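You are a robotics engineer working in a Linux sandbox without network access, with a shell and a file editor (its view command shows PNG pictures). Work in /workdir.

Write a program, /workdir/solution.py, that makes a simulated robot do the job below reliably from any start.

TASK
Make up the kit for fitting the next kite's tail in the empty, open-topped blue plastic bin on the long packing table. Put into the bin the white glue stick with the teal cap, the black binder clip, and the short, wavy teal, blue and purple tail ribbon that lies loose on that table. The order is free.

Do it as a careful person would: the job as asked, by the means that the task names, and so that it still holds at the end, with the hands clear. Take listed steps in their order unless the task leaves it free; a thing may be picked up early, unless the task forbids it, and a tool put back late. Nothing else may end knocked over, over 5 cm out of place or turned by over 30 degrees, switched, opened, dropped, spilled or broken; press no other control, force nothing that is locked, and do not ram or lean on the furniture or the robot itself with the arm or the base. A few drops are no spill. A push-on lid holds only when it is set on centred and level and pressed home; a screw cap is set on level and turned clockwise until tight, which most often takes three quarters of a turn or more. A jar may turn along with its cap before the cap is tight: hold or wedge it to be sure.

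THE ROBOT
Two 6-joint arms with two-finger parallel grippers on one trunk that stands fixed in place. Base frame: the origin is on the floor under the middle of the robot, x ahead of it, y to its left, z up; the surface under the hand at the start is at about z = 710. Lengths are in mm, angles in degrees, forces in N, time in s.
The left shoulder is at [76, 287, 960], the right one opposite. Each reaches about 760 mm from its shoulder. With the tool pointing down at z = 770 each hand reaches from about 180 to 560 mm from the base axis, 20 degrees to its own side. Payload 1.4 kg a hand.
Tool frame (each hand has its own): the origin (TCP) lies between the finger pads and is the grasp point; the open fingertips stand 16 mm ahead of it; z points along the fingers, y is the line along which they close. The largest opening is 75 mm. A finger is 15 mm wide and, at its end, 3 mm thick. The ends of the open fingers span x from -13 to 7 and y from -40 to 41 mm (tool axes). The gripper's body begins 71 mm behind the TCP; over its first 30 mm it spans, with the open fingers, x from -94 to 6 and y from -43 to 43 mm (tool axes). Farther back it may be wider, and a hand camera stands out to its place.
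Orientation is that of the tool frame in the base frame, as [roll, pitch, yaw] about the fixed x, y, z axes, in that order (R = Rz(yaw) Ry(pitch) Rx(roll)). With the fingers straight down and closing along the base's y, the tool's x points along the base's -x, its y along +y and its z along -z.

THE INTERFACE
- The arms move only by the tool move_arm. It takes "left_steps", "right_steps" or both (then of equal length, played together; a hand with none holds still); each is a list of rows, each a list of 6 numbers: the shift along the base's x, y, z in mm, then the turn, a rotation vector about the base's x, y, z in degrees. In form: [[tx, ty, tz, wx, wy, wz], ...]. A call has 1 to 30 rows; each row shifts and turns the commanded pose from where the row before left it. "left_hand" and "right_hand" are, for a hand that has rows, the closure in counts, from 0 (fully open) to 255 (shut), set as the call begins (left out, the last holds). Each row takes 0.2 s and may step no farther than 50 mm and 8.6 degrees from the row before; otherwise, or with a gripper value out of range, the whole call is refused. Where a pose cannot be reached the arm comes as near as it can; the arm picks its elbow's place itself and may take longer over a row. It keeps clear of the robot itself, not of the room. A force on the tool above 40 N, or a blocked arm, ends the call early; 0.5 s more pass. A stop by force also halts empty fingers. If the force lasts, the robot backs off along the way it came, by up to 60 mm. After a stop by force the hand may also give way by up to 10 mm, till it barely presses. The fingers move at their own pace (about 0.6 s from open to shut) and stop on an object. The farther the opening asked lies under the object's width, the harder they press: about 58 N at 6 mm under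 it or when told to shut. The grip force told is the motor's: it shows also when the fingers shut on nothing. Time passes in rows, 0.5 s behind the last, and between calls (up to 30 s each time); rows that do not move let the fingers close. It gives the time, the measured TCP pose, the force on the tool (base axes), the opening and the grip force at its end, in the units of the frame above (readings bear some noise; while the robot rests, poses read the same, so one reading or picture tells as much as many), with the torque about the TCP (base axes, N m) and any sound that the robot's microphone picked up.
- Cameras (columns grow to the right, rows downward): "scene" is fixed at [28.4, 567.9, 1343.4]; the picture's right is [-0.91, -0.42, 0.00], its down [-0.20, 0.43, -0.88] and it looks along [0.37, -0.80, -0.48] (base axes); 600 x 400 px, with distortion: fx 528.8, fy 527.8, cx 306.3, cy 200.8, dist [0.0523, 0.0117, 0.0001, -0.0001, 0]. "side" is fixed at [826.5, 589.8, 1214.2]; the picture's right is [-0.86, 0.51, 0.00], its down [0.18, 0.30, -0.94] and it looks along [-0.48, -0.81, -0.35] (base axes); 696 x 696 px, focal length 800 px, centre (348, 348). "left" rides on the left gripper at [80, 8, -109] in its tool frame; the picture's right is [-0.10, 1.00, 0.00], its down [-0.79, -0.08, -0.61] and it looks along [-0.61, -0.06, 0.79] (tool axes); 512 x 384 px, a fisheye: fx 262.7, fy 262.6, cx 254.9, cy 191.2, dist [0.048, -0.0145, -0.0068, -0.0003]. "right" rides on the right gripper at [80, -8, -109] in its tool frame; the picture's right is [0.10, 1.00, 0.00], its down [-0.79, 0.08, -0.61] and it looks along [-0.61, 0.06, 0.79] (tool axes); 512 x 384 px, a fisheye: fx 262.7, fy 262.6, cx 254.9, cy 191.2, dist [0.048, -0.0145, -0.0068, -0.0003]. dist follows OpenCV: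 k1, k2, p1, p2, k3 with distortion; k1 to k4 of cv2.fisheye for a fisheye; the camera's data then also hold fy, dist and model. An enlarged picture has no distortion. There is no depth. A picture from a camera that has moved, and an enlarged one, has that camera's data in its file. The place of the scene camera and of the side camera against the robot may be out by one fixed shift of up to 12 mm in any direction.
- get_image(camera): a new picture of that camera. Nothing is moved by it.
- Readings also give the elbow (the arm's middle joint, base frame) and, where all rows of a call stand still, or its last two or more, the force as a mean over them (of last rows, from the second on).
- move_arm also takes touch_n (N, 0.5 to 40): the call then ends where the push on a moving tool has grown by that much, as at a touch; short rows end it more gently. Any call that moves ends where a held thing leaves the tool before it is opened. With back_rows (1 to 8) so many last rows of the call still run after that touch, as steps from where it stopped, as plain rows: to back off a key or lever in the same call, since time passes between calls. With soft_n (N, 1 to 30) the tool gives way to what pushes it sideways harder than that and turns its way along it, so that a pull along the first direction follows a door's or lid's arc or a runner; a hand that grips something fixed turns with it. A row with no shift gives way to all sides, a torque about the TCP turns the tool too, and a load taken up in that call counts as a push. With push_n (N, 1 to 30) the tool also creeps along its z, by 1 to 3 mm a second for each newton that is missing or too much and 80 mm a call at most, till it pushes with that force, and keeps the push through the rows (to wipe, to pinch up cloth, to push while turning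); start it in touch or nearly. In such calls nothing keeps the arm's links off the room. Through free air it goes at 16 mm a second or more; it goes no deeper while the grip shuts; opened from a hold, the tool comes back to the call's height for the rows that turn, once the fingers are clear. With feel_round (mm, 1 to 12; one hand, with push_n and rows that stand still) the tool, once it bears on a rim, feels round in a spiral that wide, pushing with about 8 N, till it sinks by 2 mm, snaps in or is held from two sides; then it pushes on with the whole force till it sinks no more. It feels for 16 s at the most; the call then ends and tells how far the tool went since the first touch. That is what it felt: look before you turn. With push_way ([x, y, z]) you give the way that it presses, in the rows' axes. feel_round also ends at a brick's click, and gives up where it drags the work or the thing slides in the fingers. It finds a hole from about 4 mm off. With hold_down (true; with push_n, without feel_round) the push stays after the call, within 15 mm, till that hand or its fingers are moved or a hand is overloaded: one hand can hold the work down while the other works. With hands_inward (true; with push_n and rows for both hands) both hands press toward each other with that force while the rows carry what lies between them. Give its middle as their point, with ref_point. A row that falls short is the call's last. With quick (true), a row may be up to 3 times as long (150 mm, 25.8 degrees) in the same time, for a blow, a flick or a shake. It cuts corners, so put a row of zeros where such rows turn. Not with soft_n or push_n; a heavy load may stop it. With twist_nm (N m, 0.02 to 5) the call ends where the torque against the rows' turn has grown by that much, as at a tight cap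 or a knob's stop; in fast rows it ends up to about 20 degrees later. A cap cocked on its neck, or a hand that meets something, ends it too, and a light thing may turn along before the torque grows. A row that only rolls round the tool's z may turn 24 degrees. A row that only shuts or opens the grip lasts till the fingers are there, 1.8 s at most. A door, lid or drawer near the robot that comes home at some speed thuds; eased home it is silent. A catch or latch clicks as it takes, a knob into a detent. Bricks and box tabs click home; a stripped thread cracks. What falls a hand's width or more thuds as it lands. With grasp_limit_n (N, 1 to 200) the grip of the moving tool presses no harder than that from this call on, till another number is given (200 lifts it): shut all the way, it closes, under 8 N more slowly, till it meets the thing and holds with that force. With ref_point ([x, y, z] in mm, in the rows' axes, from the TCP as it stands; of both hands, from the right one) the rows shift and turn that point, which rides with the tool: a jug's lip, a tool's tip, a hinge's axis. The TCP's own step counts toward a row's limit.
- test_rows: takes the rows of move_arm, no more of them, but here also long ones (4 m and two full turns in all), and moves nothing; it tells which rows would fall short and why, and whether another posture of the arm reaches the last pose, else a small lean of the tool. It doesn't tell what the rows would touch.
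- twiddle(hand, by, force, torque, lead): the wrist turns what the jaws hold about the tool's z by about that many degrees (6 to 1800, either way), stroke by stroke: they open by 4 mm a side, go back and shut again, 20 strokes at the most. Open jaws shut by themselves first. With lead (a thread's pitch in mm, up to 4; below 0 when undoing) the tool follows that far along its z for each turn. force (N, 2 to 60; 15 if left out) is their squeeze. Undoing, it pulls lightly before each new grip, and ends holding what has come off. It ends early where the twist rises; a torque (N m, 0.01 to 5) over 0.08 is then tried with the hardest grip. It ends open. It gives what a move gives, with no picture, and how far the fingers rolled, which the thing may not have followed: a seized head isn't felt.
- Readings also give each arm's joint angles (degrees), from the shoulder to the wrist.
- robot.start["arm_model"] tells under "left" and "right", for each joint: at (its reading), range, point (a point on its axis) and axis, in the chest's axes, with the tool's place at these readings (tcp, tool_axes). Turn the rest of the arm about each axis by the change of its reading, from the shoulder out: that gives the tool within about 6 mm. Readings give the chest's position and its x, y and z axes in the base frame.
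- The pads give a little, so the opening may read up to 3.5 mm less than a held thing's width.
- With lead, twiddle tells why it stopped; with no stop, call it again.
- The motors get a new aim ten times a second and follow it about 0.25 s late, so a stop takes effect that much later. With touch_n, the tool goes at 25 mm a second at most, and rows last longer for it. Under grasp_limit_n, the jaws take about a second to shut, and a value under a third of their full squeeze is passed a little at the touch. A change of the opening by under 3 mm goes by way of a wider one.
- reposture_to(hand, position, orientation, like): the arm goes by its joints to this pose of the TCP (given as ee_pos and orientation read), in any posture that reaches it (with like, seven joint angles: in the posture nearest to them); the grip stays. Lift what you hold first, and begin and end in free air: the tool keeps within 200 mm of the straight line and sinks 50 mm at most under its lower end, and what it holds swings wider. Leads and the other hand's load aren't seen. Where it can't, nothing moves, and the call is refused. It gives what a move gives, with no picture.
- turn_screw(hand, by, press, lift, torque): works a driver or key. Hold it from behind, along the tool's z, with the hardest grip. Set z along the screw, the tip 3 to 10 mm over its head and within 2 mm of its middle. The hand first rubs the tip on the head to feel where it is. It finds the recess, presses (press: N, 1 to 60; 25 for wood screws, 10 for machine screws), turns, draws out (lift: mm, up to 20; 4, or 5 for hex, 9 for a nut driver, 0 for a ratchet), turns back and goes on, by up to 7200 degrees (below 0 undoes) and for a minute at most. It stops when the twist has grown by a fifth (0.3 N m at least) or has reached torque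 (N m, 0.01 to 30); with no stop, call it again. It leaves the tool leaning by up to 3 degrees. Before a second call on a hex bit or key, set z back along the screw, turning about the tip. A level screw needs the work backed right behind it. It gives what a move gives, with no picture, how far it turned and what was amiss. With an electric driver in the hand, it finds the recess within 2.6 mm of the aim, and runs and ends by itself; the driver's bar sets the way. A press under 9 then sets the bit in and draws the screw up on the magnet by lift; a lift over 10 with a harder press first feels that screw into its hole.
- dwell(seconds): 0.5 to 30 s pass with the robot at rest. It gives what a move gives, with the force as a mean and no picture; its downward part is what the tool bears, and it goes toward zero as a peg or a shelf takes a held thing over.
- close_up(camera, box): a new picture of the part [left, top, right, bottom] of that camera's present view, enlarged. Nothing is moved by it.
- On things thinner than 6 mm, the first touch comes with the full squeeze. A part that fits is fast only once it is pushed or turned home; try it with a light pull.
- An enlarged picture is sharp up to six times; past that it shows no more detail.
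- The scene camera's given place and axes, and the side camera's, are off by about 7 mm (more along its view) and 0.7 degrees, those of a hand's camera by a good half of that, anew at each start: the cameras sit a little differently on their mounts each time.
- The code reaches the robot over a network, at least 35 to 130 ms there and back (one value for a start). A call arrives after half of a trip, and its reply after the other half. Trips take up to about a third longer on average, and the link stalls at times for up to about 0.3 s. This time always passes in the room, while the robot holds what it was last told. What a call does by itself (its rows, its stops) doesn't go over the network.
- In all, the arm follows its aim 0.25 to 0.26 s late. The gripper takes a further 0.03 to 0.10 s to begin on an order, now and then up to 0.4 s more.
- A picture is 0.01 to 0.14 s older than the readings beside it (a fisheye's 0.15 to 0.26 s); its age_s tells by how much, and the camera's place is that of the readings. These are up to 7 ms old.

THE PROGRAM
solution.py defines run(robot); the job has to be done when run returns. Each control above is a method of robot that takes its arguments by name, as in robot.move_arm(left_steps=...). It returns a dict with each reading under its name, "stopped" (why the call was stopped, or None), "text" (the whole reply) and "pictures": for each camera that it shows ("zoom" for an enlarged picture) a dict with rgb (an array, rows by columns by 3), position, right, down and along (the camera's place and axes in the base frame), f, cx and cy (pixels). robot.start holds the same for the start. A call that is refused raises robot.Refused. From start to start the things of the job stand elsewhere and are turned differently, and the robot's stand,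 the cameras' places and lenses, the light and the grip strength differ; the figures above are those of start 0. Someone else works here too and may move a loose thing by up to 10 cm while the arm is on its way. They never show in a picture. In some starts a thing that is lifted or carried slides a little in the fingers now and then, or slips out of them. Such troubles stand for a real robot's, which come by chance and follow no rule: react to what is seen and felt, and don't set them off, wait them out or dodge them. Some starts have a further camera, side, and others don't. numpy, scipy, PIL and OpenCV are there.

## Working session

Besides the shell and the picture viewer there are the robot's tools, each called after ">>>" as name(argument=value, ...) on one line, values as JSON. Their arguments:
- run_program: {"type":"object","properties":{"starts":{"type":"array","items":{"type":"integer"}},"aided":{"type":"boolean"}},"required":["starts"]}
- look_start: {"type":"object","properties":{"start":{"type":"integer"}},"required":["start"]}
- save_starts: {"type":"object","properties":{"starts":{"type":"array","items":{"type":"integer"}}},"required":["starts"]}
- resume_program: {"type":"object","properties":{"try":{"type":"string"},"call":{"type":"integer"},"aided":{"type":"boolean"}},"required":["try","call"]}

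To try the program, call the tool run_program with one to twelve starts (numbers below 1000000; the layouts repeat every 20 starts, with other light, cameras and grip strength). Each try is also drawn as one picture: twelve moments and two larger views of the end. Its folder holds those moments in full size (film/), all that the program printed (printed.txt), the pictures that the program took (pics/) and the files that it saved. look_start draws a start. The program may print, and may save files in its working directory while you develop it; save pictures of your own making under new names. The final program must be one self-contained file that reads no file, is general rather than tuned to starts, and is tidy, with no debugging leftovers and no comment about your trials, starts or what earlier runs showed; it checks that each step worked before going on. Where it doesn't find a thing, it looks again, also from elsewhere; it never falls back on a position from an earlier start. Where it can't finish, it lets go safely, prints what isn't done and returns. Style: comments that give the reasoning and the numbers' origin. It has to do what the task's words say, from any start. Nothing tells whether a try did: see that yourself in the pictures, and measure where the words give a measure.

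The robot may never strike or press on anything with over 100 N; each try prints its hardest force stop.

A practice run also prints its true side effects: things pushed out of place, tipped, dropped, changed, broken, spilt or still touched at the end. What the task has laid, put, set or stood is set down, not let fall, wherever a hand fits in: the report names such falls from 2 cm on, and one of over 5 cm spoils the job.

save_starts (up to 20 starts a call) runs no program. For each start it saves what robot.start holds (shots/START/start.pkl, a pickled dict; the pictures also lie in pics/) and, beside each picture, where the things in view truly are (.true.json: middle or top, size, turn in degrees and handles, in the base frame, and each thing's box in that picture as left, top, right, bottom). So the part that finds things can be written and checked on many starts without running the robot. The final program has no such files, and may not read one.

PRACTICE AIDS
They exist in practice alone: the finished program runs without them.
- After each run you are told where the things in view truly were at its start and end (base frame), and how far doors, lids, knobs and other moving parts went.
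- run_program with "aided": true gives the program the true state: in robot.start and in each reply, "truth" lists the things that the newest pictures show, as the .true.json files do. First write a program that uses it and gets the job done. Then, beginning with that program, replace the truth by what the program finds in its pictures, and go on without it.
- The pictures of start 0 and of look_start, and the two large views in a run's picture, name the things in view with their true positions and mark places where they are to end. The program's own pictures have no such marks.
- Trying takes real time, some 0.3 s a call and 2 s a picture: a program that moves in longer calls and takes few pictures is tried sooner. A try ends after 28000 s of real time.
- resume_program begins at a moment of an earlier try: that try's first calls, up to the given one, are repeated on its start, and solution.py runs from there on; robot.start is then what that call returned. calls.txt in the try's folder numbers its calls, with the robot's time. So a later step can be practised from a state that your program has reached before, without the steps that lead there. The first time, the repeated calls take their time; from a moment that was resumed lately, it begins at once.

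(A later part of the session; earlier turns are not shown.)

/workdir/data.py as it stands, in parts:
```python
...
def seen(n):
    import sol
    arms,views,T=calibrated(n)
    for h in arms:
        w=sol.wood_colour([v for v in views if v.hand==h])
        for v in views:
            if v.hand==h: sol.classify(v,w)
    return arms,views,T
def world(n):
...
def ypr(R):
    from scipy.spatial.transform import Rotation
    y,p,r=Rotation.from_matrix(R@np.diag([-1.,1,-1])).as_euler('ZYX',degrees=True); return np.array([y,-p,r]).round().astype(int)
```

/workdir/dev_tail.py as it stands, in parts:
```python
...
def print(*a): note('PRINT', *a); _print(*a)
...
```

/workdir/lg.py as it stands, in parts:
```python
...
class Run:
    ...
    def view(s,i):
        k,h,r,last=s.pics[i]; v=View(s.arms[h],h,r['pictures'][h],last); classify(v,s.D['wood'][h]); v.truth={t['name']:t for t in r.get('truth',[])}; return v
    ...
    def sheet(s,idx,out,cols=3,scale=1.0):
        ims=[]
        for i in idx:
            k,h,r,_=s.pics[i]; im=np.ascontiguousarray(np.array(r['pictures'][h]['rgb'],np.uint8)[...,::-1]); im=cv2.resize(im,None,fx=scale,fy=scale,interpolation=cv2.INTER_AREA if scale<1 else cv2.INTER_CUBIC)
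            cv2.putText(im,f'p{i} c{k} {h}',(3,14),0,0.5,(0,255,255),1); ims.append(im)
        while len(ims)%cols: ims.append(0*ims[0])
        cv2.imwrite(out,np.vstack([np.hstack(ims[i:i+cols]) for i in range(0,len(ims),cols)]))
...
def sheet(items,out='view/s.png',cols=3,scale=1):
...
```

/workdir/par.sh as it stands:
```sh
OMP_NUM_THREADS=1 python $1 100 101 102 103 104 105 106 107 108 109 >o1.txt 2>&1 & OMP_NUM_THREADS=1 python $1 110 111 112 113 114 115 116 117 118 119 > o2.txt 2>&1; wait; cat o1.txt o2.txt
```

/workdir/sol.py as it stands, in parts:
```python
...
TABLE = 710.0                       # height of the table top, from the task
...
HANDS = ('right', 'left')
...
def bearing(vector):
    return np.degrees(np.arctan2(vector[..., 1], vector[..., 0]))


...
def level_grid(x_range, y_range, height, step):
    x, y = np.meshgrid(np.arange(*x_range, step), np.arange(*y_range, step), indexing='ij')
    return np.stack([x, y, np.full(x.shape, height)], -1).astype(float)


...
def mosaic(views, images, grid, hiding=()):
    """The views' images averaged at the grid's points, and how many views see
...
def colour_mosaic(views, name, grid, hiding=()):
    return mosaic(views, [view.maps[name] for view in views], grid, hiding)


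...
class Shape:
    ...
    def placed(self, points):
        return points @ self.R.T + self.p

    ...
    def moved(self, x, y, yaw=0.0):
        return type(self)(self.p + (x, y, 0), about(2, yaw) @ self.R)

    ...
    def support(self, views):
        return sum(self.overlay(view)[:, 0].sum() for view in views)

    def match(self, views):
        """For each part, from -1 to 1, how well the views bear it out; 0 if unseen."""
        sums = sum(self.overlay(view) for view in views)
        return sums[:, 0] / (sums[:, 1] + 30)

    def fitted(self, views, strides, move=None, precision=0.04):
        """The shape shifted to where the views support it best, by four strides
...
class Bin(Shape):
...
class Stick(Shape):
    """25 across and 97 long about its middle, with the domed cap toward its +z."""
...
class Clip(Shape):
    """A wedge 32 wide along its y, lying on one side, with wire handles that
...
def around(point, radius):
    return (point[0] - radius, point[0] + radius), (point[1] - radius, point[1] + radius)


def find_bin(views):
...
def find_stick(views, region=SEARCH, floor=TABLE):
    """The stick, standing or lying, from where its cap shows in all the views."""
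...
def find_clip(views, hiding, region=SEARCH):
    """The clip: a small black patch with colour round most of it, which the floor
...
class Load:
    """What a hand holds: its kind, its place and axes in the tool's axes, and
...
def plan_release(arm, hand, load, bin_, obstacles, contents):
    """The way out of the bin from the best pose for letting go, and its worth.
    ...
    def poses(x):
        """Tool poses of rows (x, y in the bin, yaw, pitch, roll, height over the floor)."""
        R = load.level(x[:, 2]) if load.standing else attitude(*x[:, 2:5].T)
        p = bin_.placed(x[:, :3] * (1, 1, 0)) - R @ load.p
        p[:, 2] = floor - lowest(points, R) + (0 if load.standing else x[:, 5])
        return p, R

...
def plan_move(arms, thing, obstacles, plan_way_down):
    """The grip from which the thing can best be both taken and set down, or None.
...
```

View /workdir/view/s.png

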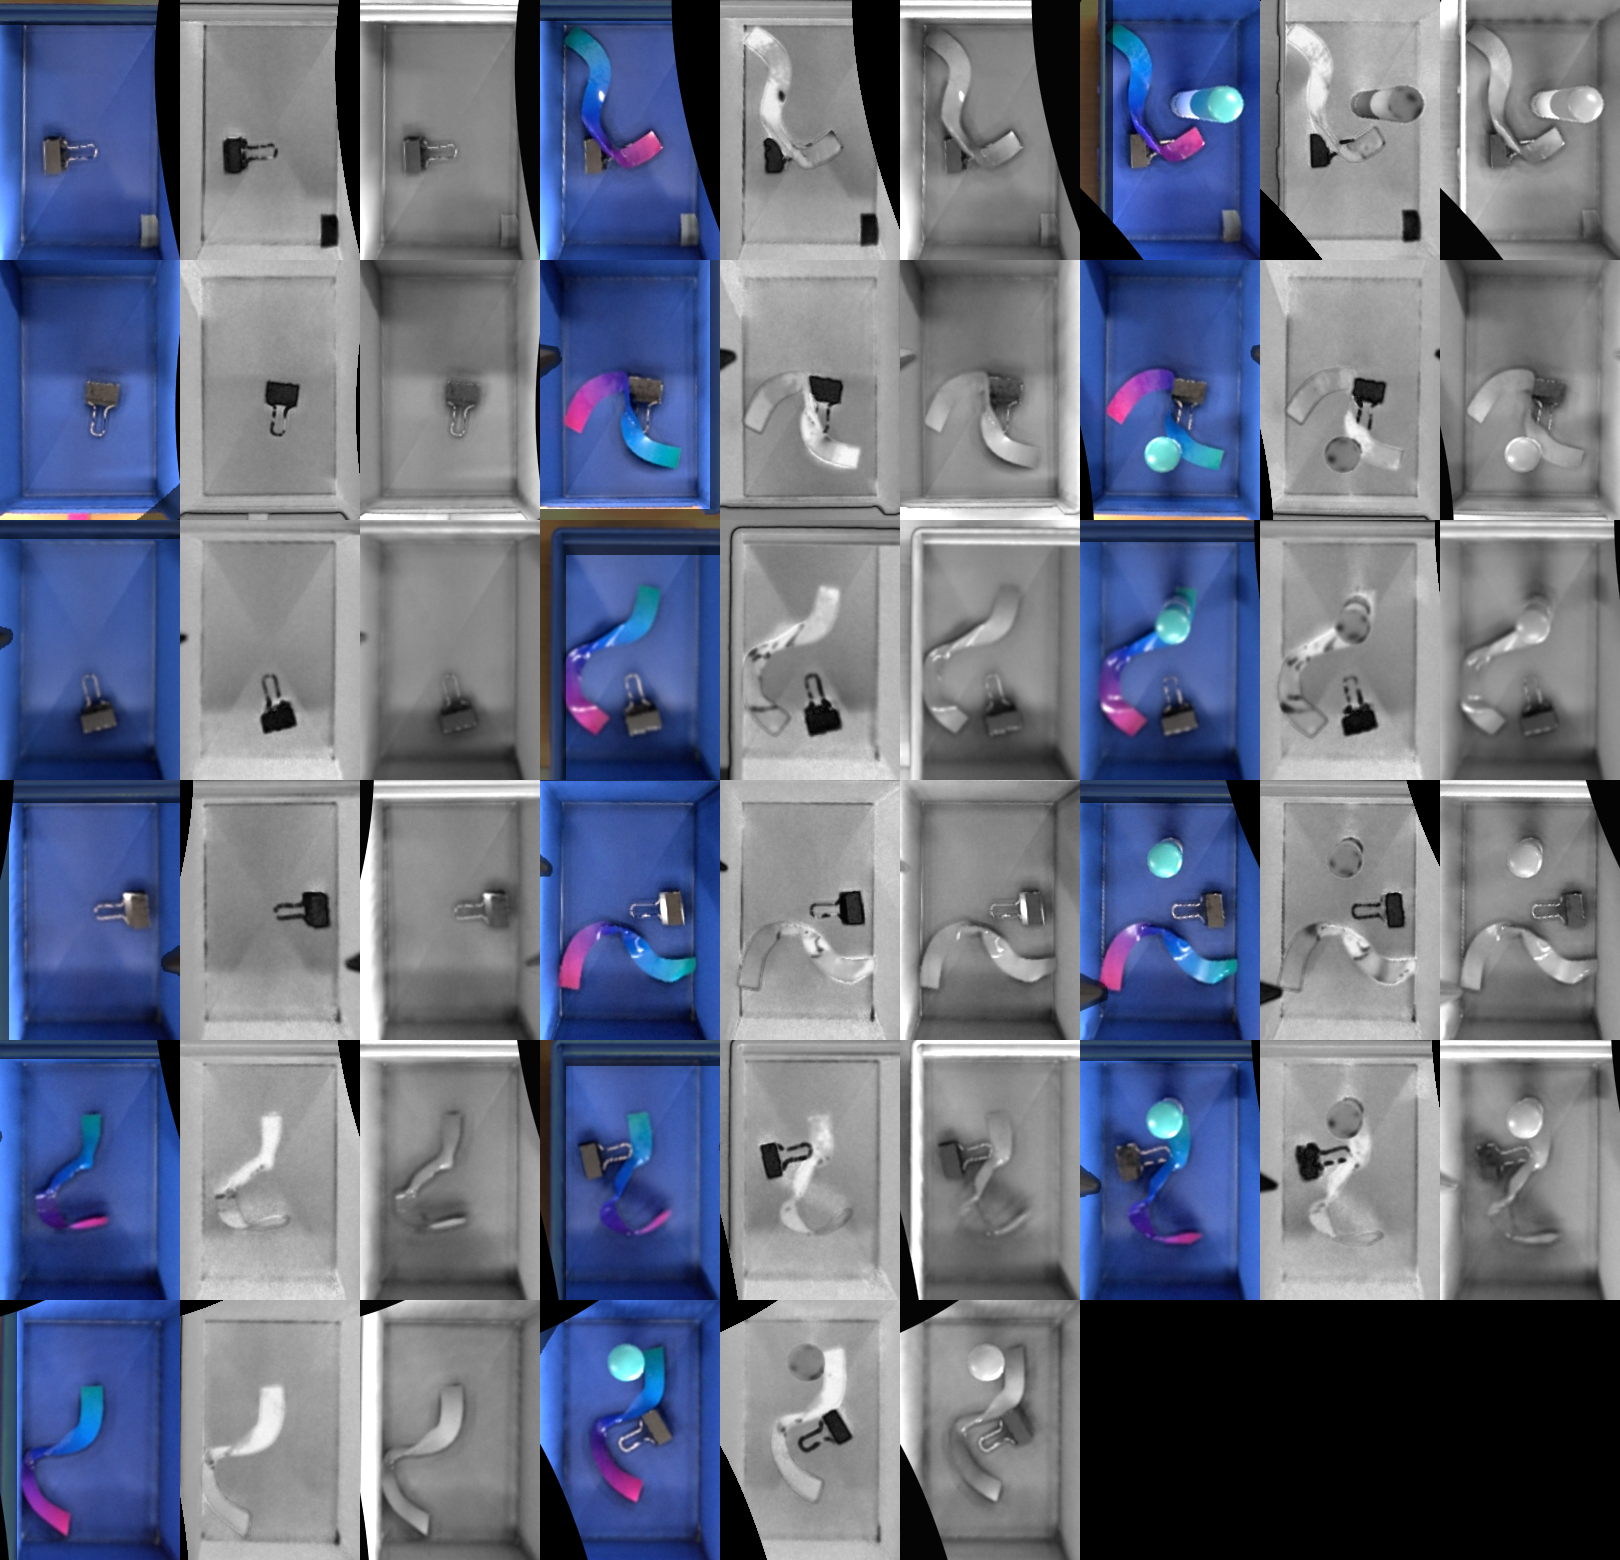

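View /workdir/view/s2.png

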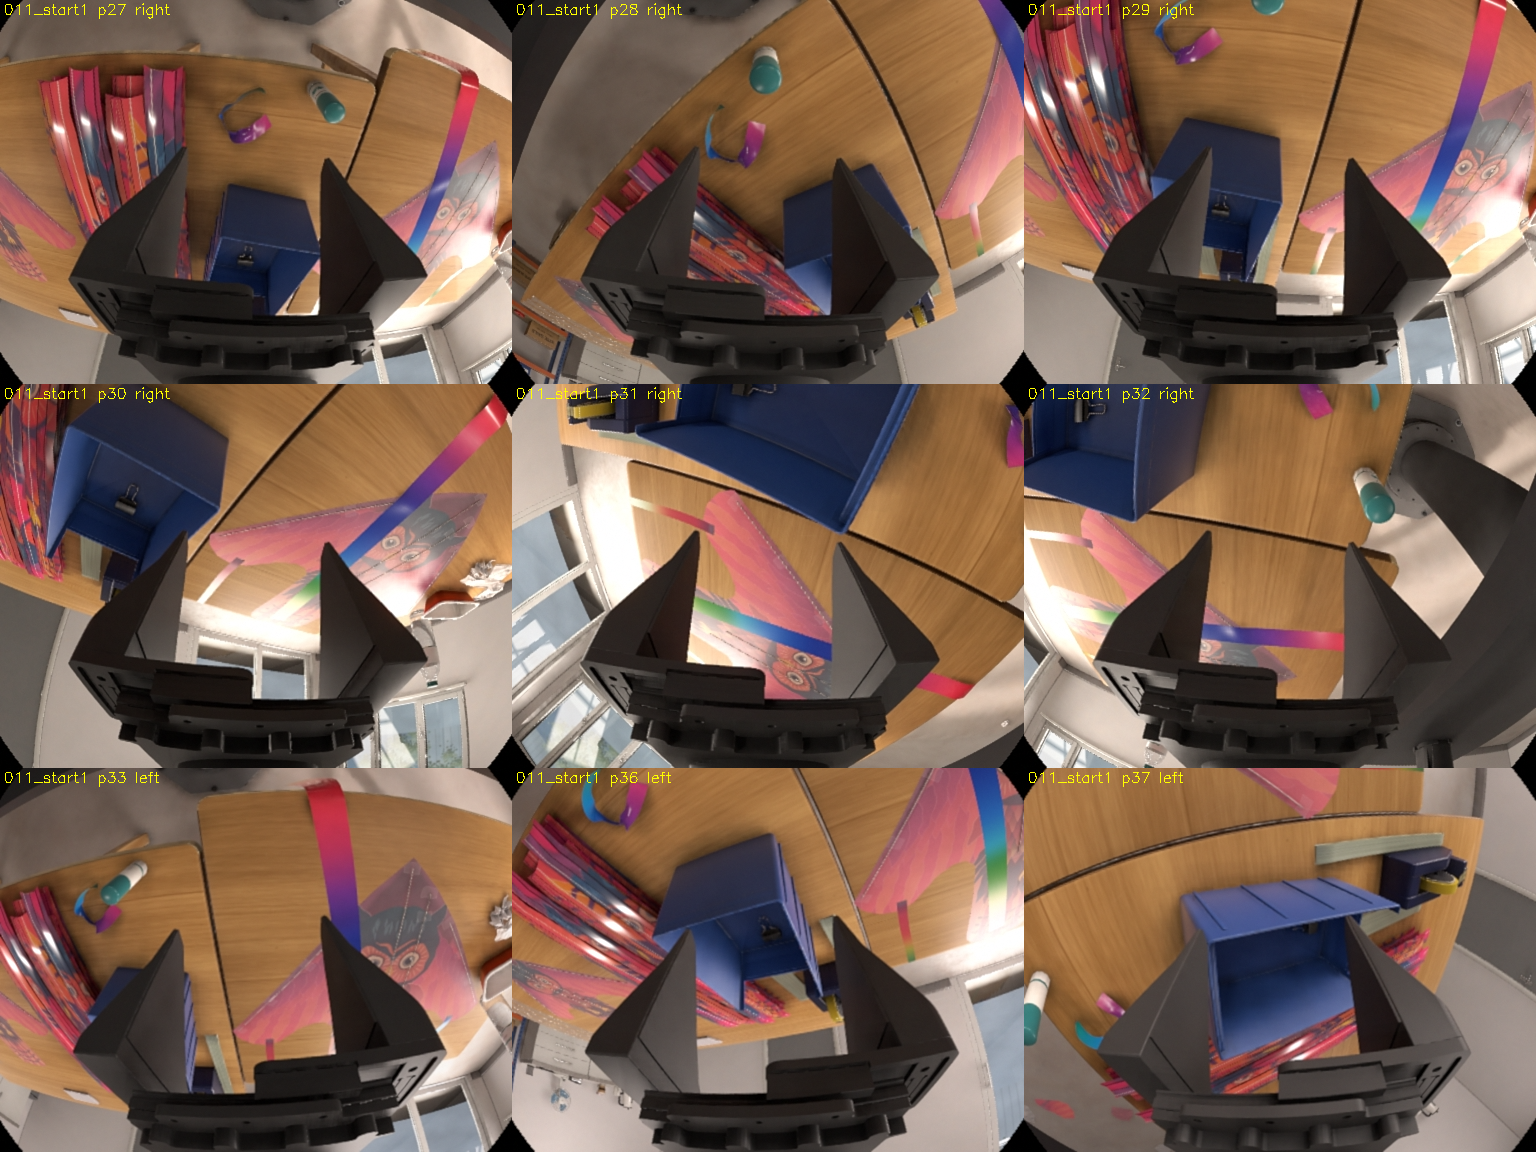

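```bash
cd /workdir; cat > t22.py <<'E'
from lg import *
for tag in ['011_start0','011_start1','011_start2','011_start3','011_start4','011_start5','012_start22','012_start24','012_start28','012_start32','012_start35','012_start38']:
    r=Run(tag); out={h:{} for h in HANDS}; cmd={h:0 for h in HANDS}
    for e in r.calls:
        if e[0]=='move_arm':
            h='left' if 'left_steps' in e[1] else 'right'
            if h+'_hand' in e[1]: cmd[h]=e[1][h+'_hand']
            out[h].setdefault(cmd[h],set()).add(e[2][h+'_finger_gap'])
    print(tag,{h[0]:{round(75-c/255*75,1):(sorted(v) if c==255 else (min(v),max(v))) for c,v in o.items() if c in(0,255,105,65)} for h,o in out.items()})
rows=[]
for tag,idx,c in (('011_start1',range(27,39),(300,-60)),('011_start4',None,(400,-50))):
    r=Run(tag); print(len(r.pics)); 
    if idx is None: idx=range(len(r.pics)-12,len(r.pics))
    views=[r.view(i) for i in idx]; b=find_bin(views); s=find_stick(views); hid=[t for t in (b,s) if t]
    print([ (t['centre'],t['size']) for v in views for n,t in v.truth.items() if 'ribbon' in n][:2])
    ims=[]
    for z in (4,8,12,16):
        grid=level_grid(*around(c,120),TABLE+z,1.0)
        m,cnt=colour_mosaic(views,'ribbon',grid,hid); rgb,_=mosaic(views,[v.balanced for v in views],grid,hid)
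        ims.append(np.vstack([rgb[...,::-1],np.dstack([m*255,m*255,(m>0.5)*255])]))
    rows.append(np.hstack(ims))
cv2.imwrite('view/s.png',np.uint8(np.clip(np.hstack(rows),0,255)))
E
python3 t22.py
```

```text
011_start0 {'r': {75.0: (74.6, 74.9), 55.9: (56.1, 56.1), 0.0: [23.6, 30.7], 44.1: (44.0, 44.0)}, 'l': {75.0: (74.7, 75.1), 44.1: (44.0, 44.0), 0.0: [1.5]}}
011_start1 {'r': {75.0: (74.6, 75.4), 0.0: [1.5, 23.4, 31.1, 31.2], 44.1: (44.1, 44.1)}, 'l': {75.0: (75.3, 75.3)}}
011_start2 {'r': {75.0: (74.5, 75.2), 55.9: (55.3, 56.2), 0.0: [0.1, 23.7, 23.8, 23.9, 30.9, 31.0, 31.1, 31.4, 31.5, 31.6, 31.7, 36.3, 37.1], 44.1: (43.8, 43.8)}, 'l': {75.0: (75.0, 75.1), 44.1: (43.9, 44.0), 0.0: [1.3]}}
011_start3 {'r': {75.0: (75.0, 75.4), 0.0: [23.1, 23.2, 23.3]}, 'l': {75.0: (74.8, 75.1), 55.9: (56.2, 56.2), 0.0: [1.2, 1.5, 31.0, 31.1], 44.1: (43.9, 44.1)}}
011_start4 {'r': {75.0: (74.5, 75.3), 0.0: [1.6, 23.5, 23.8, 30.8, 30.9], 55.9: (55.7, 55.7), 44.1: (43.8, 43.9)}, 'l': {75.0: (75.2, 75.2)}}
011_start5 {'r': {75.0: (74.9, 74.9)}, 'l': {75.0: (74.7, 75.4), 55.9: (55.8, 55.8), 0.0: [1.3, 1.6, 23.8, 30.8], 44.1: (43.4, 43.7)}}
012_start22 {'r': {75.0: (74.8, 75.2), 44.1: (43.9, 43.9), 0.0: [1.4, 23.4]}, 'l': {75.0: (75.0, 75.1), 55.9: (56.0, 56.0), 0.0: [31.0, 31.1]}}
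012_start24 {'r': {75.0: (74.5, 75.1), 0.0: [1.7, 23.6, 23.7, 31.0, 31.3], 44.1: (43.7, 43.7)}, 'l': {75.0: (75.0, 75.0)}}
012_start28 {'r': {75.0: (74.4, 75.0), 0.0: [23.6, 23.7]}, 'l': {75.0: (74.5, 75.2), 55.9: (56.0, 56.0), 0.0: [1.5, 1.6, 31.0], 44.1: (43.9, 43.9)}}
012_start32 {'r': {75.0: (75.0, 75.1), 44.1: (43.8, 43.8), 0.0: [1.5, 23.1]}, 'l': {75.0: (74.9, 75.4), 55.9: (55.9, 55.9), 0.0: [30.7]}}
012_start35 {'r': {75.0: (74.7, 75.1), 0.0: [1.4, 23.4, 23.5, 30.7, 30.8], 44.1: (43.9, 44.0)}, 'l': {75.0: (75.0, 75.0)}}
012_start38 {'r': {75.0: (74.3, 75.1), 44.1: (44.0, 44.0), 0.0: [1.3, 23.3, 23.4, 23.6, 23.8, 31.0], 55.9: (55.4, 55.4)}, 'l': {75.0: (75.0, 75.0)}}
100Traceback (most recent call last):
  File "/workdir/t22.py", line 15, in <module>
    print([ (t['centre'],t['size']) for v in views for n,t in v.truth.items() if 'ribbon' in n][:2])
                         ~^^^^^^^^
KeyError: 'size'
```

View /workdir/view/s.png

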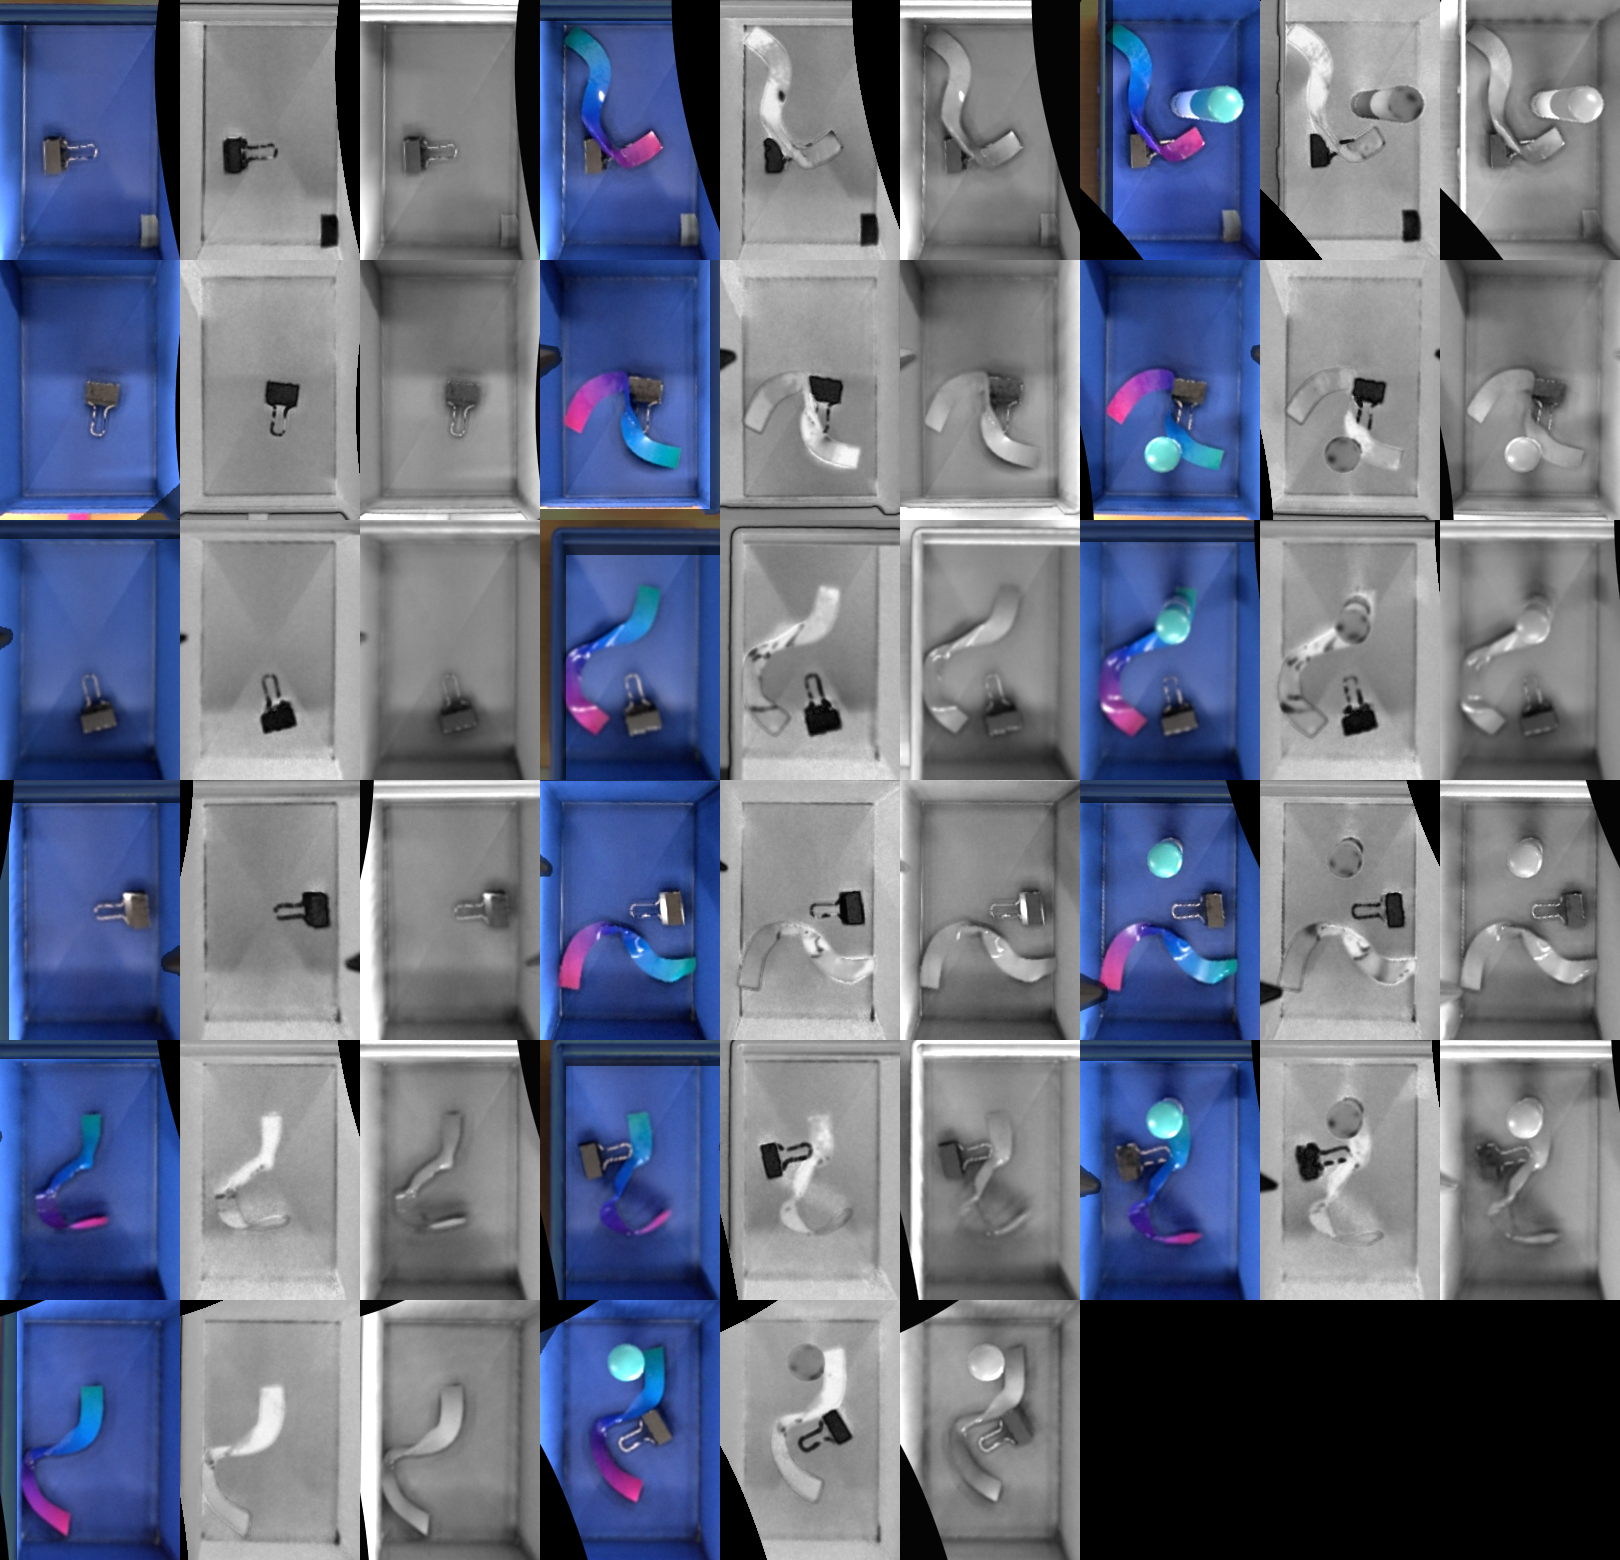

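```bash
cd /workdir; sed -i "s/(t\['centre'\],t\['size'\])/t['centre']/; 2,9d" t22.py; head -5 t22.py; python3 t22.py
```

```text
from lg import *
rows=[]
for tag,idx,c in (('011_start1',range(27,39),(300,-60)),('011_start4',None,(400,-50))):
    r=Run(tag); print(len(r.pics)); 
    if idx is None: idx=range(len(r.pics)-12,len(r.pics))
100
[[354.0, -128.0, 723.0], [354.0, -128.0, 723.0]]
105
[[591.0, -95.0, 718.0], [591.0, -95.0, 718.0]]
```

```bash
cd /workdir; cut -c1-170 runs/011_start4/notes.txt | head -40; sed -i "s/('011_start1',range(27,39),(300,-60)),('011_start4',None,(400,-50))/('011_start1',range(27,39),(340,-100)),/" t22.py; python3 t22.py
```

```text
[27|p12] calibration 0.36 {'right': 890, 'left': 1230}
[27|p12] stock [657.6 -19.8 710. ] 0.73 {'glue stick': array([387.3,  21.7, 758.5]), 'binder clip': array([337.7, -50.7, 717. ]), 'ribbon': array([466.7,  31.5, 714. ])}
[27|p12] plan binder clip right [335. -50. 729.][-13.  10.   0.] 47 21.09
[41|p14] refit [0.65] -3.16
[41|p14] shift [ 1.4 -0.4  0. ]
[50|p15] closed 30.90 [2.1 2.4 1.2]
[67|p17] PRINT Looking again: no way into the bin
[93|p29] stock [657.5 -19.9 710. ] 0.64 {'glue stick': array([387.1,  22.3, 758.5]), 'binder clip': array([339.3, -53.7, 717. ]), 'ribbon': array([466.7,  31.4, 714. ])}
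[93|p29] plan binder clip right [338. -53. 728.][-16.  -0.   0.] 56 21.22
[107|p31] refit [0.78] 0.28
[107|p31] shift [-0.3, 0.3, 0.0]
[116|p32] closed 30.80 [3.5 2.  0.4]
[131|p34] release 10.07 [655. -58. 748.][ 95.   8. -32.]
[133|p35] bin [0.8] [0.83] [ 4.7 -1.2  0. ] 30.80
[145|p35] down 30.80 [0.76, -0.63, 0.22]
[163|p38] plan ribbon right [449.   1. 726.][-73.  -0.   0.] 44 20.68
[177|p40] shift [-0.06, -0.03, 0.0]
[183|p41] closed 1.60 [ 2.3  1.6 -3.1]
[198|p43] release 10.25 [650. -63. 748.][ 92.   6. -33.]
[204|p43] PRINT Looking again: something holds the right hand back
[230|p55] stock [658.3 -20.2 710. ] 0.54 {'glue stick': array([387.2,  22.4, 758.5]), 'ribbon': array([ 580.7, -104.2,  714. ])}
[230|p55] plan glue stick right [385.  25. 789.][-50.  35.   0.] 62 90.49
[244|p57] refit [0.87, 0.94] 0.00
[244|p57] shift [-3.8  4.7  0. ]
[250|p58] closed 23.80 [0.02, 0.2, 0.32]
[265|p60] release 19.91 [611. -22. 793.][ 1. 35.  0.]
[267|p61] bin [0.91] [0.92] [5.1 2.6 0. ] 23.50
[283|p61] down 23.50 [ 3.1  2.3 -0.2]
[304|p64] PRINT Looking again: no way was found to take what is left
[330|p76] stock [657.8 -20.1 710. ] 0.55 {'ribbon': array([ 581.1, -104. ,  714. ])}
[330|p76] PRINT Looking again: no way was found to take what is left
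[356|p88] stock [658.  -19.9 710. ] -179.28 {'ribbon': array([ 582. , -104.2,  714. ])}
[356|p88] PRINT Looking again: no way was found to take what is left
[382|p100] stock [657.9 -19.2 710. ] 0.77 {'ribbon': array([ 581.9, -104.3,  714. ])}
[392|p104] cpu 117.72
100
[[354.0, -128.0, 723.0], [354.0, -128.0, 723.0]]
```

View /workdir/view/s.png

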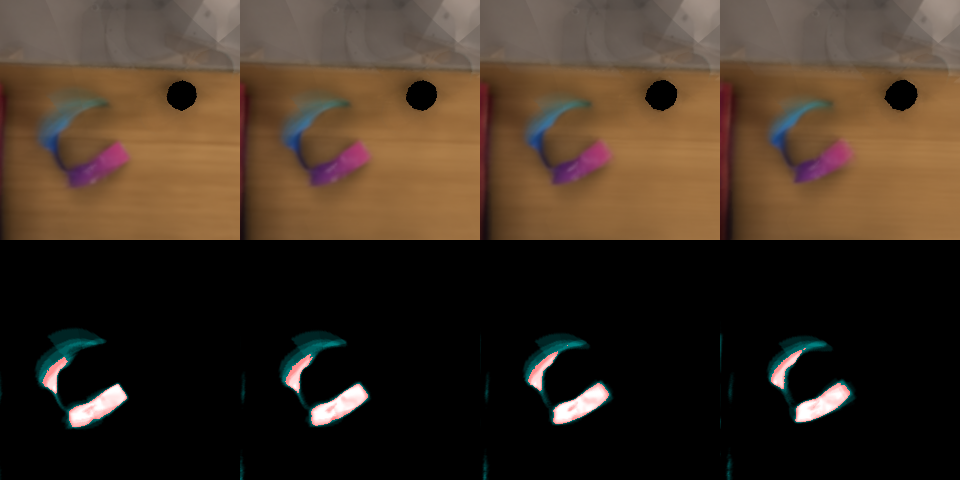

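```bash
cd /workdir; python3 -c "
from lg import *
sheet([('011_start4',[42,43,46,47,53,54])],'view/s2.png')"
```

```text
(no output)
```

View /workdir/view/s2.png

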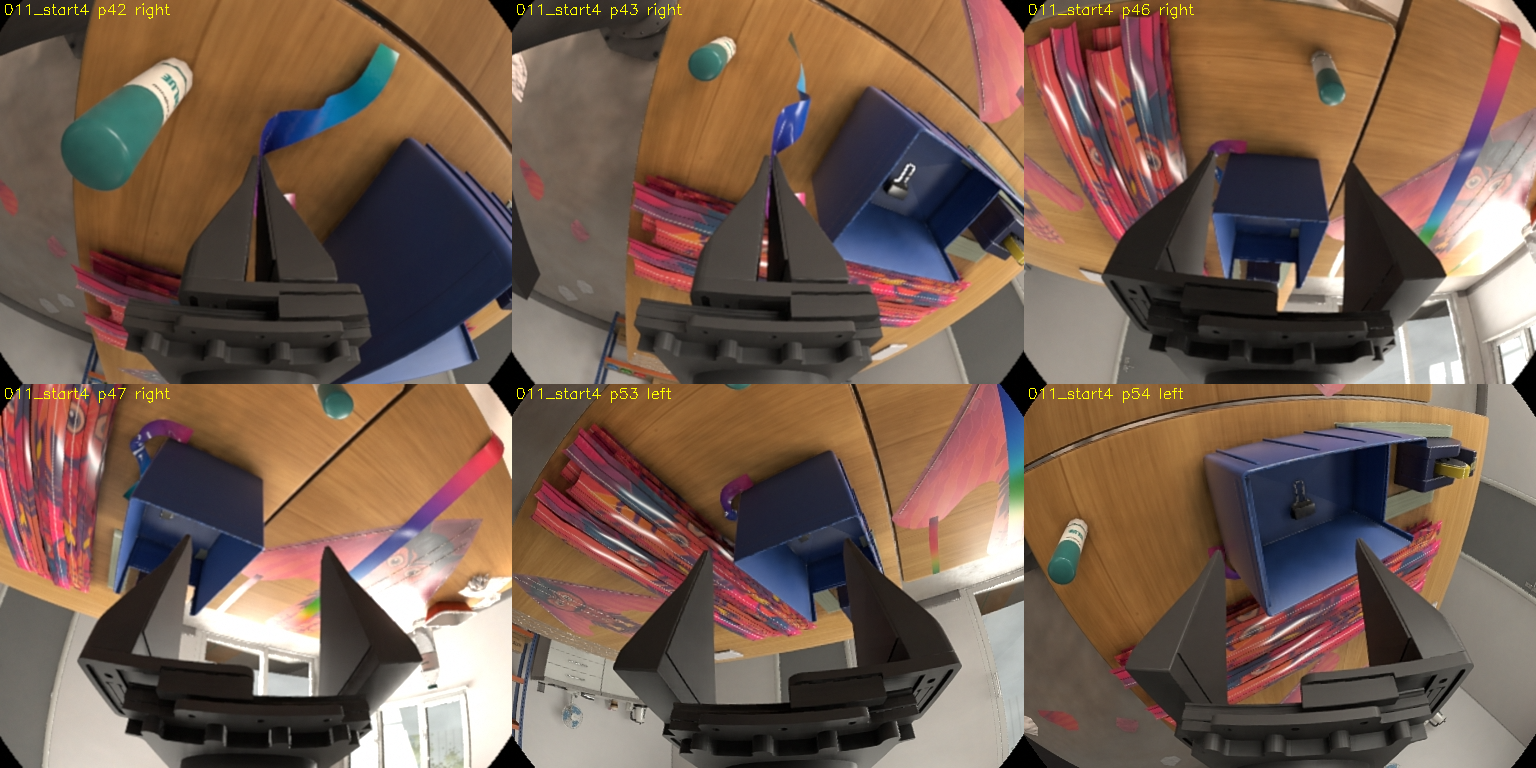

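```bash
cd /workdir; cat > t23.py <<'E'
from lg import *
from data import seen
def ends(views):
    b=find_bin(views); o=b.moved(0,0,180).fitted(views,(20,8,4),precision=0.1).fitted(views,(3,3,1.5))
    c=b.moved(0,0,180)
    return round(float(bearing(b.R[:,0]))), int(b.support(views)), int(b.support(views)-o.support(views)), (o.p-b.p)[:2], int(b.support(views)-c.support(views)), b.match(views).round(2)
for n in map(int,sys.argv[1:]):
    print(n,*ends(seen(n)[1]))
if '100' in sys.argv:
    r=Run('011_start4')
    for a in (1,18,44,65,77,89): print(a,*ends([r.view(i) for i in range(a,a+12)]))
E
sh par.sh t23.py
```

```text
100 4 193048 7326 [-0.7 -0.1] 7407 [0.9]
101 -11 184898 8679 [-0.4  0.6] 8749 [0.9]
102 4 232316 12038 [-0.4  0.1] 12094 [0.9]
103 3 207656 5099 [-0.1  0.6] 5146 [0.9]
104 1 157211 1422 [-0.5  0.3] 1468 [0.9]
105 4 199595 5943 [-0.8  0.2] 6079 [0.9]
106 2 231828 13231 [-0.5 -0. ] 13283 [0.9]
107 4 189540 5367 [-0.5  0.3] 5399 [0.9]
108 -180 224612 14774 [-7.2 -0.7] 18232 [0.9]
109 5 199991 8711 [-0.4  0.5] 8766 [0.9]
1 1 156690 309 [0.  0.1] 331 [0.9]
18 1 155250 181 [ 0.1 -0.1] 173 [0.9]
44 1 152706 152 [ 0. -0.] 154 [0.9]
65 1 141907 130 [0.3 0.1] 134 [0.8]
77 -179 141876 75 [-0.2 -0. ] 92 [0.8]
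89 1 141721 82 [ 0.2 -0.4] 61 [0.8]
110 -97 309596 18518 [0.3 1.4] 19045 [0.9]
111 -3 240340 15999 [-0.4  0.7] 16078 [0.9]
112 4 203869 6404 [-1.2 -0. ] 6462 [0.9]
113 13 164080 1472 [-0.8 -0. ] 1493 [0.9]
114 2 252475 13957 [-0.3 -0.5] 14064 [0.9]
115 3 151833 2873 [-0.2  0.7] 2972 [0.9]
116 -174 272377 27670 [ 2.9 -0.2] 28856 [0.9]
117 4 153381 2165 [-0.   0.4] 2179 [0.9]
118 -2 177021 10985 [0.3 0. ] 11023 [0.8]
119 3 186143 5254 [0.1 0.7] 5234 [0.9]
```

```bash
cd /workdir; cat > t24.py <<'E'
from lg import *
items=[('012_start24',[17,22,27]),('012_start28',[17,22,27]),('012_start35',[17,22,27]),('012_start32',[31,36,41]),('012_start38',[17,26,31]),('012_start22',[17,42])]
for tag,idx in items:
    r=Run(tag); sv=[r.view(i) for i in range(1,13)]; b=find_bin(sv); o=b.moved(0,0,180)
    out=[]
    for i in idx:
        v=r.view(i); f=b.fitted(sv+[v],(3,3,1.5)); g=o.fitted(sv+[v],(3,3,1.5))
        out.append((int(f.support(sv+[v])-g.support(sv+[v])),(f.p-b.p)[:2].round(1).tolist(), round(float(bearing(f.R[:,0])-bearing(b.R[:,0])),1)))
    print(tag,b.p,int(b.support(sv)-o.support(sv)),out)
E
python3 t24.py
```

```text
012_start24 [662.  -23.4 710. ] 2123 [(4155, [0.7, -0.4], 0.0), (4873, [1.9, -0.9], 0.1), (7307, [-0.3, -0.3], -0.1)]
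012_start28 [603.5 -45.7 710. ] 18237 [(26809, [-8.7, -0.0], 359.0), (25425, [-8.7, -0.4], 359.0), (27384, [-9.0, -1.2], 358.9)]
012_start35 [649.3 -69.4 710. ] 2261 [(6584, [0.4, -1.1], -0.1), (5476, [0.2, -0.7], 0.1), (5566, [1.0, -0.5], -0.2)]
012_start32 [598.6  -8.7 710. ] 7940 [(12277, [0.5, -0.1], 0.1), (13566, [0.8, -1.0], -0.2), (11522, [0.1, -0.7], 0.1)]
012_start38 [606.6 -29.6 710. ] 9081 [(12252, [0.5, -0.2], 0.2), (12682, [-0.5, -0.7], 0.4), (12569, [0.5, -0.3], 0.1)]
012_start22 [538.7 -11.9 710. ] 14902 [(21029, [0.1, -0.2], 0.1), (19210, [0.3, 0.5], 0.3)]
```

```bash
cd /workdir; cat > t25.py <<'E'
import sys,numpy as np,sol as S
from sol import *
from data import world,ypr
np.set_printoptions(precision=1,suppress=True,linewidth=200)
one=Clip.POINTS.copy(); two=np.vstack([Clip.WEDGE,Clip.WEDGE*(-1,1,1),[(s*x,y,-3) for s in(-1,1) for x in (22,32,42) for y in (-7,7)]])
for n in map(int,sys.argv[1:]):
    arms,b,s,c,r,cl=world(n); out=[]
    for P in (one,two):
        Clip.POINTS=P; obs=[b,Beam,cl,s,r]
        g=plan_move(arms,c,obs,lambda grip,load: plan_release(arms[grip.hand],grip.hand,load,b,[b,Beam,s],[]))
        if g is None:
            obs=[b,Beam,cl]; g=plan_move(arms,c,obs,lambda grip,load: plan_release(arms[grip.hand],grip.hand,load,b,[b,Beam],[]))
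        if g is None: out.append('NONE'); continue
        L=Load(c,g.p,g.R); p,R=g.way_down.poses[0]
        out.append(f"{g.hand[0]} {ypr(g.R)} up {g.way_up.clear:.0f} | {ypr(R)} down {g.way_down.clear:.0f} fall {(p+R@L.p)[2]-TABLE-5-7:.0f}")
    print(n,'   ||   '.join(out),flush=True)
E
time sh par.sh t25.py
```

```text
100 r [-60  10   0] up 30 | [ 95   2 -25] down 16 fall 12   ||   l [-60  20   0] up 30 | [-93  19  19] down 11 fall 12
101 r [56 30 -8] up 19 | [-7 41  7] down 16 fall 10   ||   r [56 30 -8] up 19 | [ 85  20 -13] down 15 fall 12
102 r [  7 -20   0] up 22 | [ 94   0 -23] down 18 fall 11   ||   r [  7 -20   0] up 22 | [ 5  3 14] down 18 fall 14
103 l [ 4 10  0] up 24 | [-91  17  11] down 13 fall 11   ||   l [ 4 10  0] up 24 | [-94  17  14] down 13 fall 12
104 r [-10   0   0] up 20 | [ 95   8 -36] down 10 fall 22   ||   r [-10 -10   0] up 19 | [104  11 -38] down 10 fall 25
105 l [47 10  0] up 20 | [-87   3  20] down 17 fall 10   ||   l [47  0  0] up 20 | [-93  16  14] down 13 fall 11
106 l [-95  10   0] up 30 | [-89   1  21] down 16 fall 8   ||   l [-95   0   0] up 15 | [-94  16  15] down 12 fall 11
107 r [67 20 -8] up 20 | [ 95   4 -25] down 16 fall 9   ||   r [67 20 -8] up 12 | [ 3 17  1] down 18 fall 12
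108 r [39 10  0] up 21 | [ 0 29 -1] down 20 fall 3   ||   l [-135   20    0] up 31 | [-1 42 -1] down 19 fall 12
109 l [-160    0    0] up 39 | [-85   1  20] down 17 fall 10   ||   l [20  0  0] up 33 | [-91  15  16] down 12 fall 12
110 l [-108    0    0] up 19 | [82 -7  0] down 19 fall 3   ||   l [-108    0    0] up 17 | [83  1 -8] down 19 fall 3
111 l [-107    0    8] up 17 | [-95   2  21] down 17 fall 7   ||   l [-107    0    8] up 16 | [-102   15   22] down 13 fall 12
112 l [-144    0    8] up 9 | [-89   4  28] down 14 fall 11   ||   l [-144    0    8] up 9 | [-93  15  22] down 12 fall 11
113 r [91 20  0] up 23 | [103   3 -31] down 16 fall 18   ||   r [-77   0   0] up 27 | [119   8 -33] down 8 fall 16
114 l [-169   10    0] up 15 | [-89   4  23] down 15 fall 10   ||   r [ 11 -10  -8] up 21 | [ 0  9 14] down 16 fall 12
115 r [ 4 38  8] up 11 | [102  15 -25] down 11 fall 12   ||   NONE
116 r [83 20  0] up 29 | [ 7 21  0] down 19 fall 0   ||   r [83 20  0] up 22 | [ 6 24 -2] down 20 fall 1
117 r [-82  10   0] up 26 | [ 94   1 -33] down 16 fall 21   ||   r [98 10  0] up 7 | [104  11 -32] down 10 fall 18
118 r [ 57 -10   8] up 9 | [ 88   1 -26] down 17 fall 11   ||   r [ 57 -10   8] up 9 | [ 98  14 -26] down 14 fall 16
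119 l [ 7 30  0] up 22 | [  2  45 -20] down 16 fall 12   ||   l [ 7 20  0] up 21 | [-90  18  12] down 13 fall 12
real	3m46.566s
user	6m52.912s
sys	0m6.082s
```

```bash
cd /workdir; cat > t26.py <<'E'
from lg import *
from data import seen
import os
def cases():
    for n in range(100,120):
        a,v,T=seen(n); yield str(n),v,T
    for tag in ['011_start0','011_start1','011_start2','011_start3','011_start4','011_start5','012_start22','012_start24','012_start28','012_start32','012_start35','012_start38']:
        r=Run(tag); v=[r.view(i) for i in range(1,13)]; T={}
        for x in v: T.update(x.truth)
        yield tag,v,T
D={}
for tag,views,T in cases():
    b=find_bin(views); s=find_stick(views); c=find_clip(views,[b,s])
    D[tag]=((b.p,b.R),(s.p,s.R),(c.p,c.R),T['binder clip']['yaw']); print(tag,round(bearing(c.R[:,0])),T['binder clip']['yaw']+90,flush=True)
pickle.dump(D,open('clips.pkl','wb'))
E
time python3 t26.py | tr '\n' ';'
```

```text
100 -60 -66.0;101 -124 236.0;102 7 189.0;103 -176 186.0;104 -4 -3.0;105 47 45.0;106 -95 265.0;107 61 63.0;108 45 48.0;109 -160 197.0;110 -108 252.0;111 -107 254.0;112 -132 225.0;113 97 99.0;114 -169 184.0;115 178 175.0;116 83 83.0;117 -82 -87.0;118 69 74.0;119 -173 186.0;011_start0 -64 -66.0;011_start1 -121 236.0;011_start2 11 189.0;011_start3 -171 186.0;011_start4 -5 -3.0;011_start5 45 45.0;012_start22 5 189.0;012_start24 -3 -3.0;012_start28 49 48.0;012_start32 -130 225.0;012_start35 174 175.0;012_start38 70 74.0;
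real	5m9.843s
user	5m4.898s
sys	0m1.879s
```

```bash
cd /workdir; cat > t27.py <<'E'
from lg import *
from data import seen
D=pickle.load(open('clips.pkl','rb'))
def wires(c,views,hiding):
    grid=c.placed(level_grid((16,38),(-20,20.1),-2,1.0))
    lines=[]
    for v in views:
        g=np.log(v.balanced[...,:2].sum(-1)+20)
        lines.append(np.abs(g-cv2.medianBlur(g,5)))
    m,cnt=mosaic(views,lines,grid,hiding)
    across=np.median(m,axis=0)
    w=min(across[11:19].max(),across[22:30].max())
    return 100*(w-np.median(np.r_[across[:8],across[-8:]])), m
ims=[]
for tag in list(D)[int(sys.argv[1])::2]:
    views=seen(int(tag))[1] if '_' not in tag else [r.view(i) for r in [Run(tag)] for i in range(1,13)]
    b,s,c=Bin(*D[tag][0]),Stick(*D[tag][1]),Clip(*D[tag][2]); o=c.moved(0,0,180).fitted(views,(2,2,10))
    if np.cos(np.radians(bearing(c.R[:,0])-D[tag][3]-90))<0: c,o=o,c
    A,B=wires(c,views,[b,s]),wires(o,views,[b,s])
    print(tag,'%.1f %.1f | old %.1f %.1f | sup %d'%(A[0],B[0],c.wires(views),o.wires(views),c.support(views)-o.support(views)),flush=True)
    ims.append(np.vstack([A[1],B[1],0*A[1][:2]]))
cv2.imwrite(f'view/w{sys.argv[1]}.png',cv2.resize(np.uint8(np.clip(np.hstack(ims)*1500,0,255)),None,fx=2.5,fy=2.5))
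E
OMP_NUM_THREADS=1 python3 t27.py 0 >o1.txt 2>&1 & OMP_NUM_THREADS=1 python3 t27.py 1 > o2.txt 2>&1; wait; paste o1.txt o2.txt
```

```text
100 11.9 -0.9 | old 12.5 -29.4 | sup -22	101 5.2 -0.1 | old 21.2 1.2 | sup -14
102 5.6 -0.1 | old 14.3 17.1 | sup 11	103 4.2 -0.1 | old 17.8 1.2 | sup -1
104 2.1 -0.3 | old 24.6 -0.1 | sup 102	105 2.4 -0.1 | old 25.1 6.8 | sup 146
106 3.5 -0.3 | old 22.7 7.2 | sup -38	107 2.6 0.1 | old 15.4 0.8 | sup 129
108 6.3 0.2 | old 25.1 8.9 | sup 91	109 8.8 -0.1 | old 24.3 -1.5 | sup -51
110 10.8 0.0 | old 21.7 -1.3 | sup 4	111 8.3 -0.1 | old 21.2 -14.0 | sup 76
112 6.3 0.0 | old 13.3 -2.4 | sup 0	113 4.0 -0.0 | old 22.0 0.9 | sup 118
114 2.6 -0.2 | old 15.0 -2.4 | sup -29	115 2.5 0.2 | old 15.6 -1.3 | sup 110
116 8.0 0.2 | old 23.4 2.6 | sup 126	117 3.0 0.0 | old 12.5 1.3 | sup -30
118 4.0 0.6 | old 21.1 -6.7 | sup 76	119 4.9 0.0 | old 17.1 -2.7 | sup 60
011_start0 2.6 -0.2 | old 18.6 -36.1 | sup -17	011_start1 3.3 -0.2 | old 18.1 1.1 | sup 79
011_start2 4.9 0.0 | old 12.5 20.1 | sup 24	011_start3 3.8 -0.1 | old 21.1 0.3 | sup -54
011_start4 4.8 -0.5 | old 27.0 1.6 | sup 92	011_start5 1.9 -0.1 | old 26.0 7.2 | sup 130
012_start22 6.0 -0.0 | old 6.7 31.4 | sup 13	012_start24 6.1 -0.4 | old 23.7 0.9 | sup 104
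012_start28 5.4 0.1 | old 24.5 6.9 | sup 94	012_start32 4.4 0.1 | old 12.5 -2.2 | sup -19
012_start35 3.1 0.2 | old 19.0 -5.6 | sup 258	012_start38 2.6 0.6 | old 30.5 -0.5 | sup 85
```

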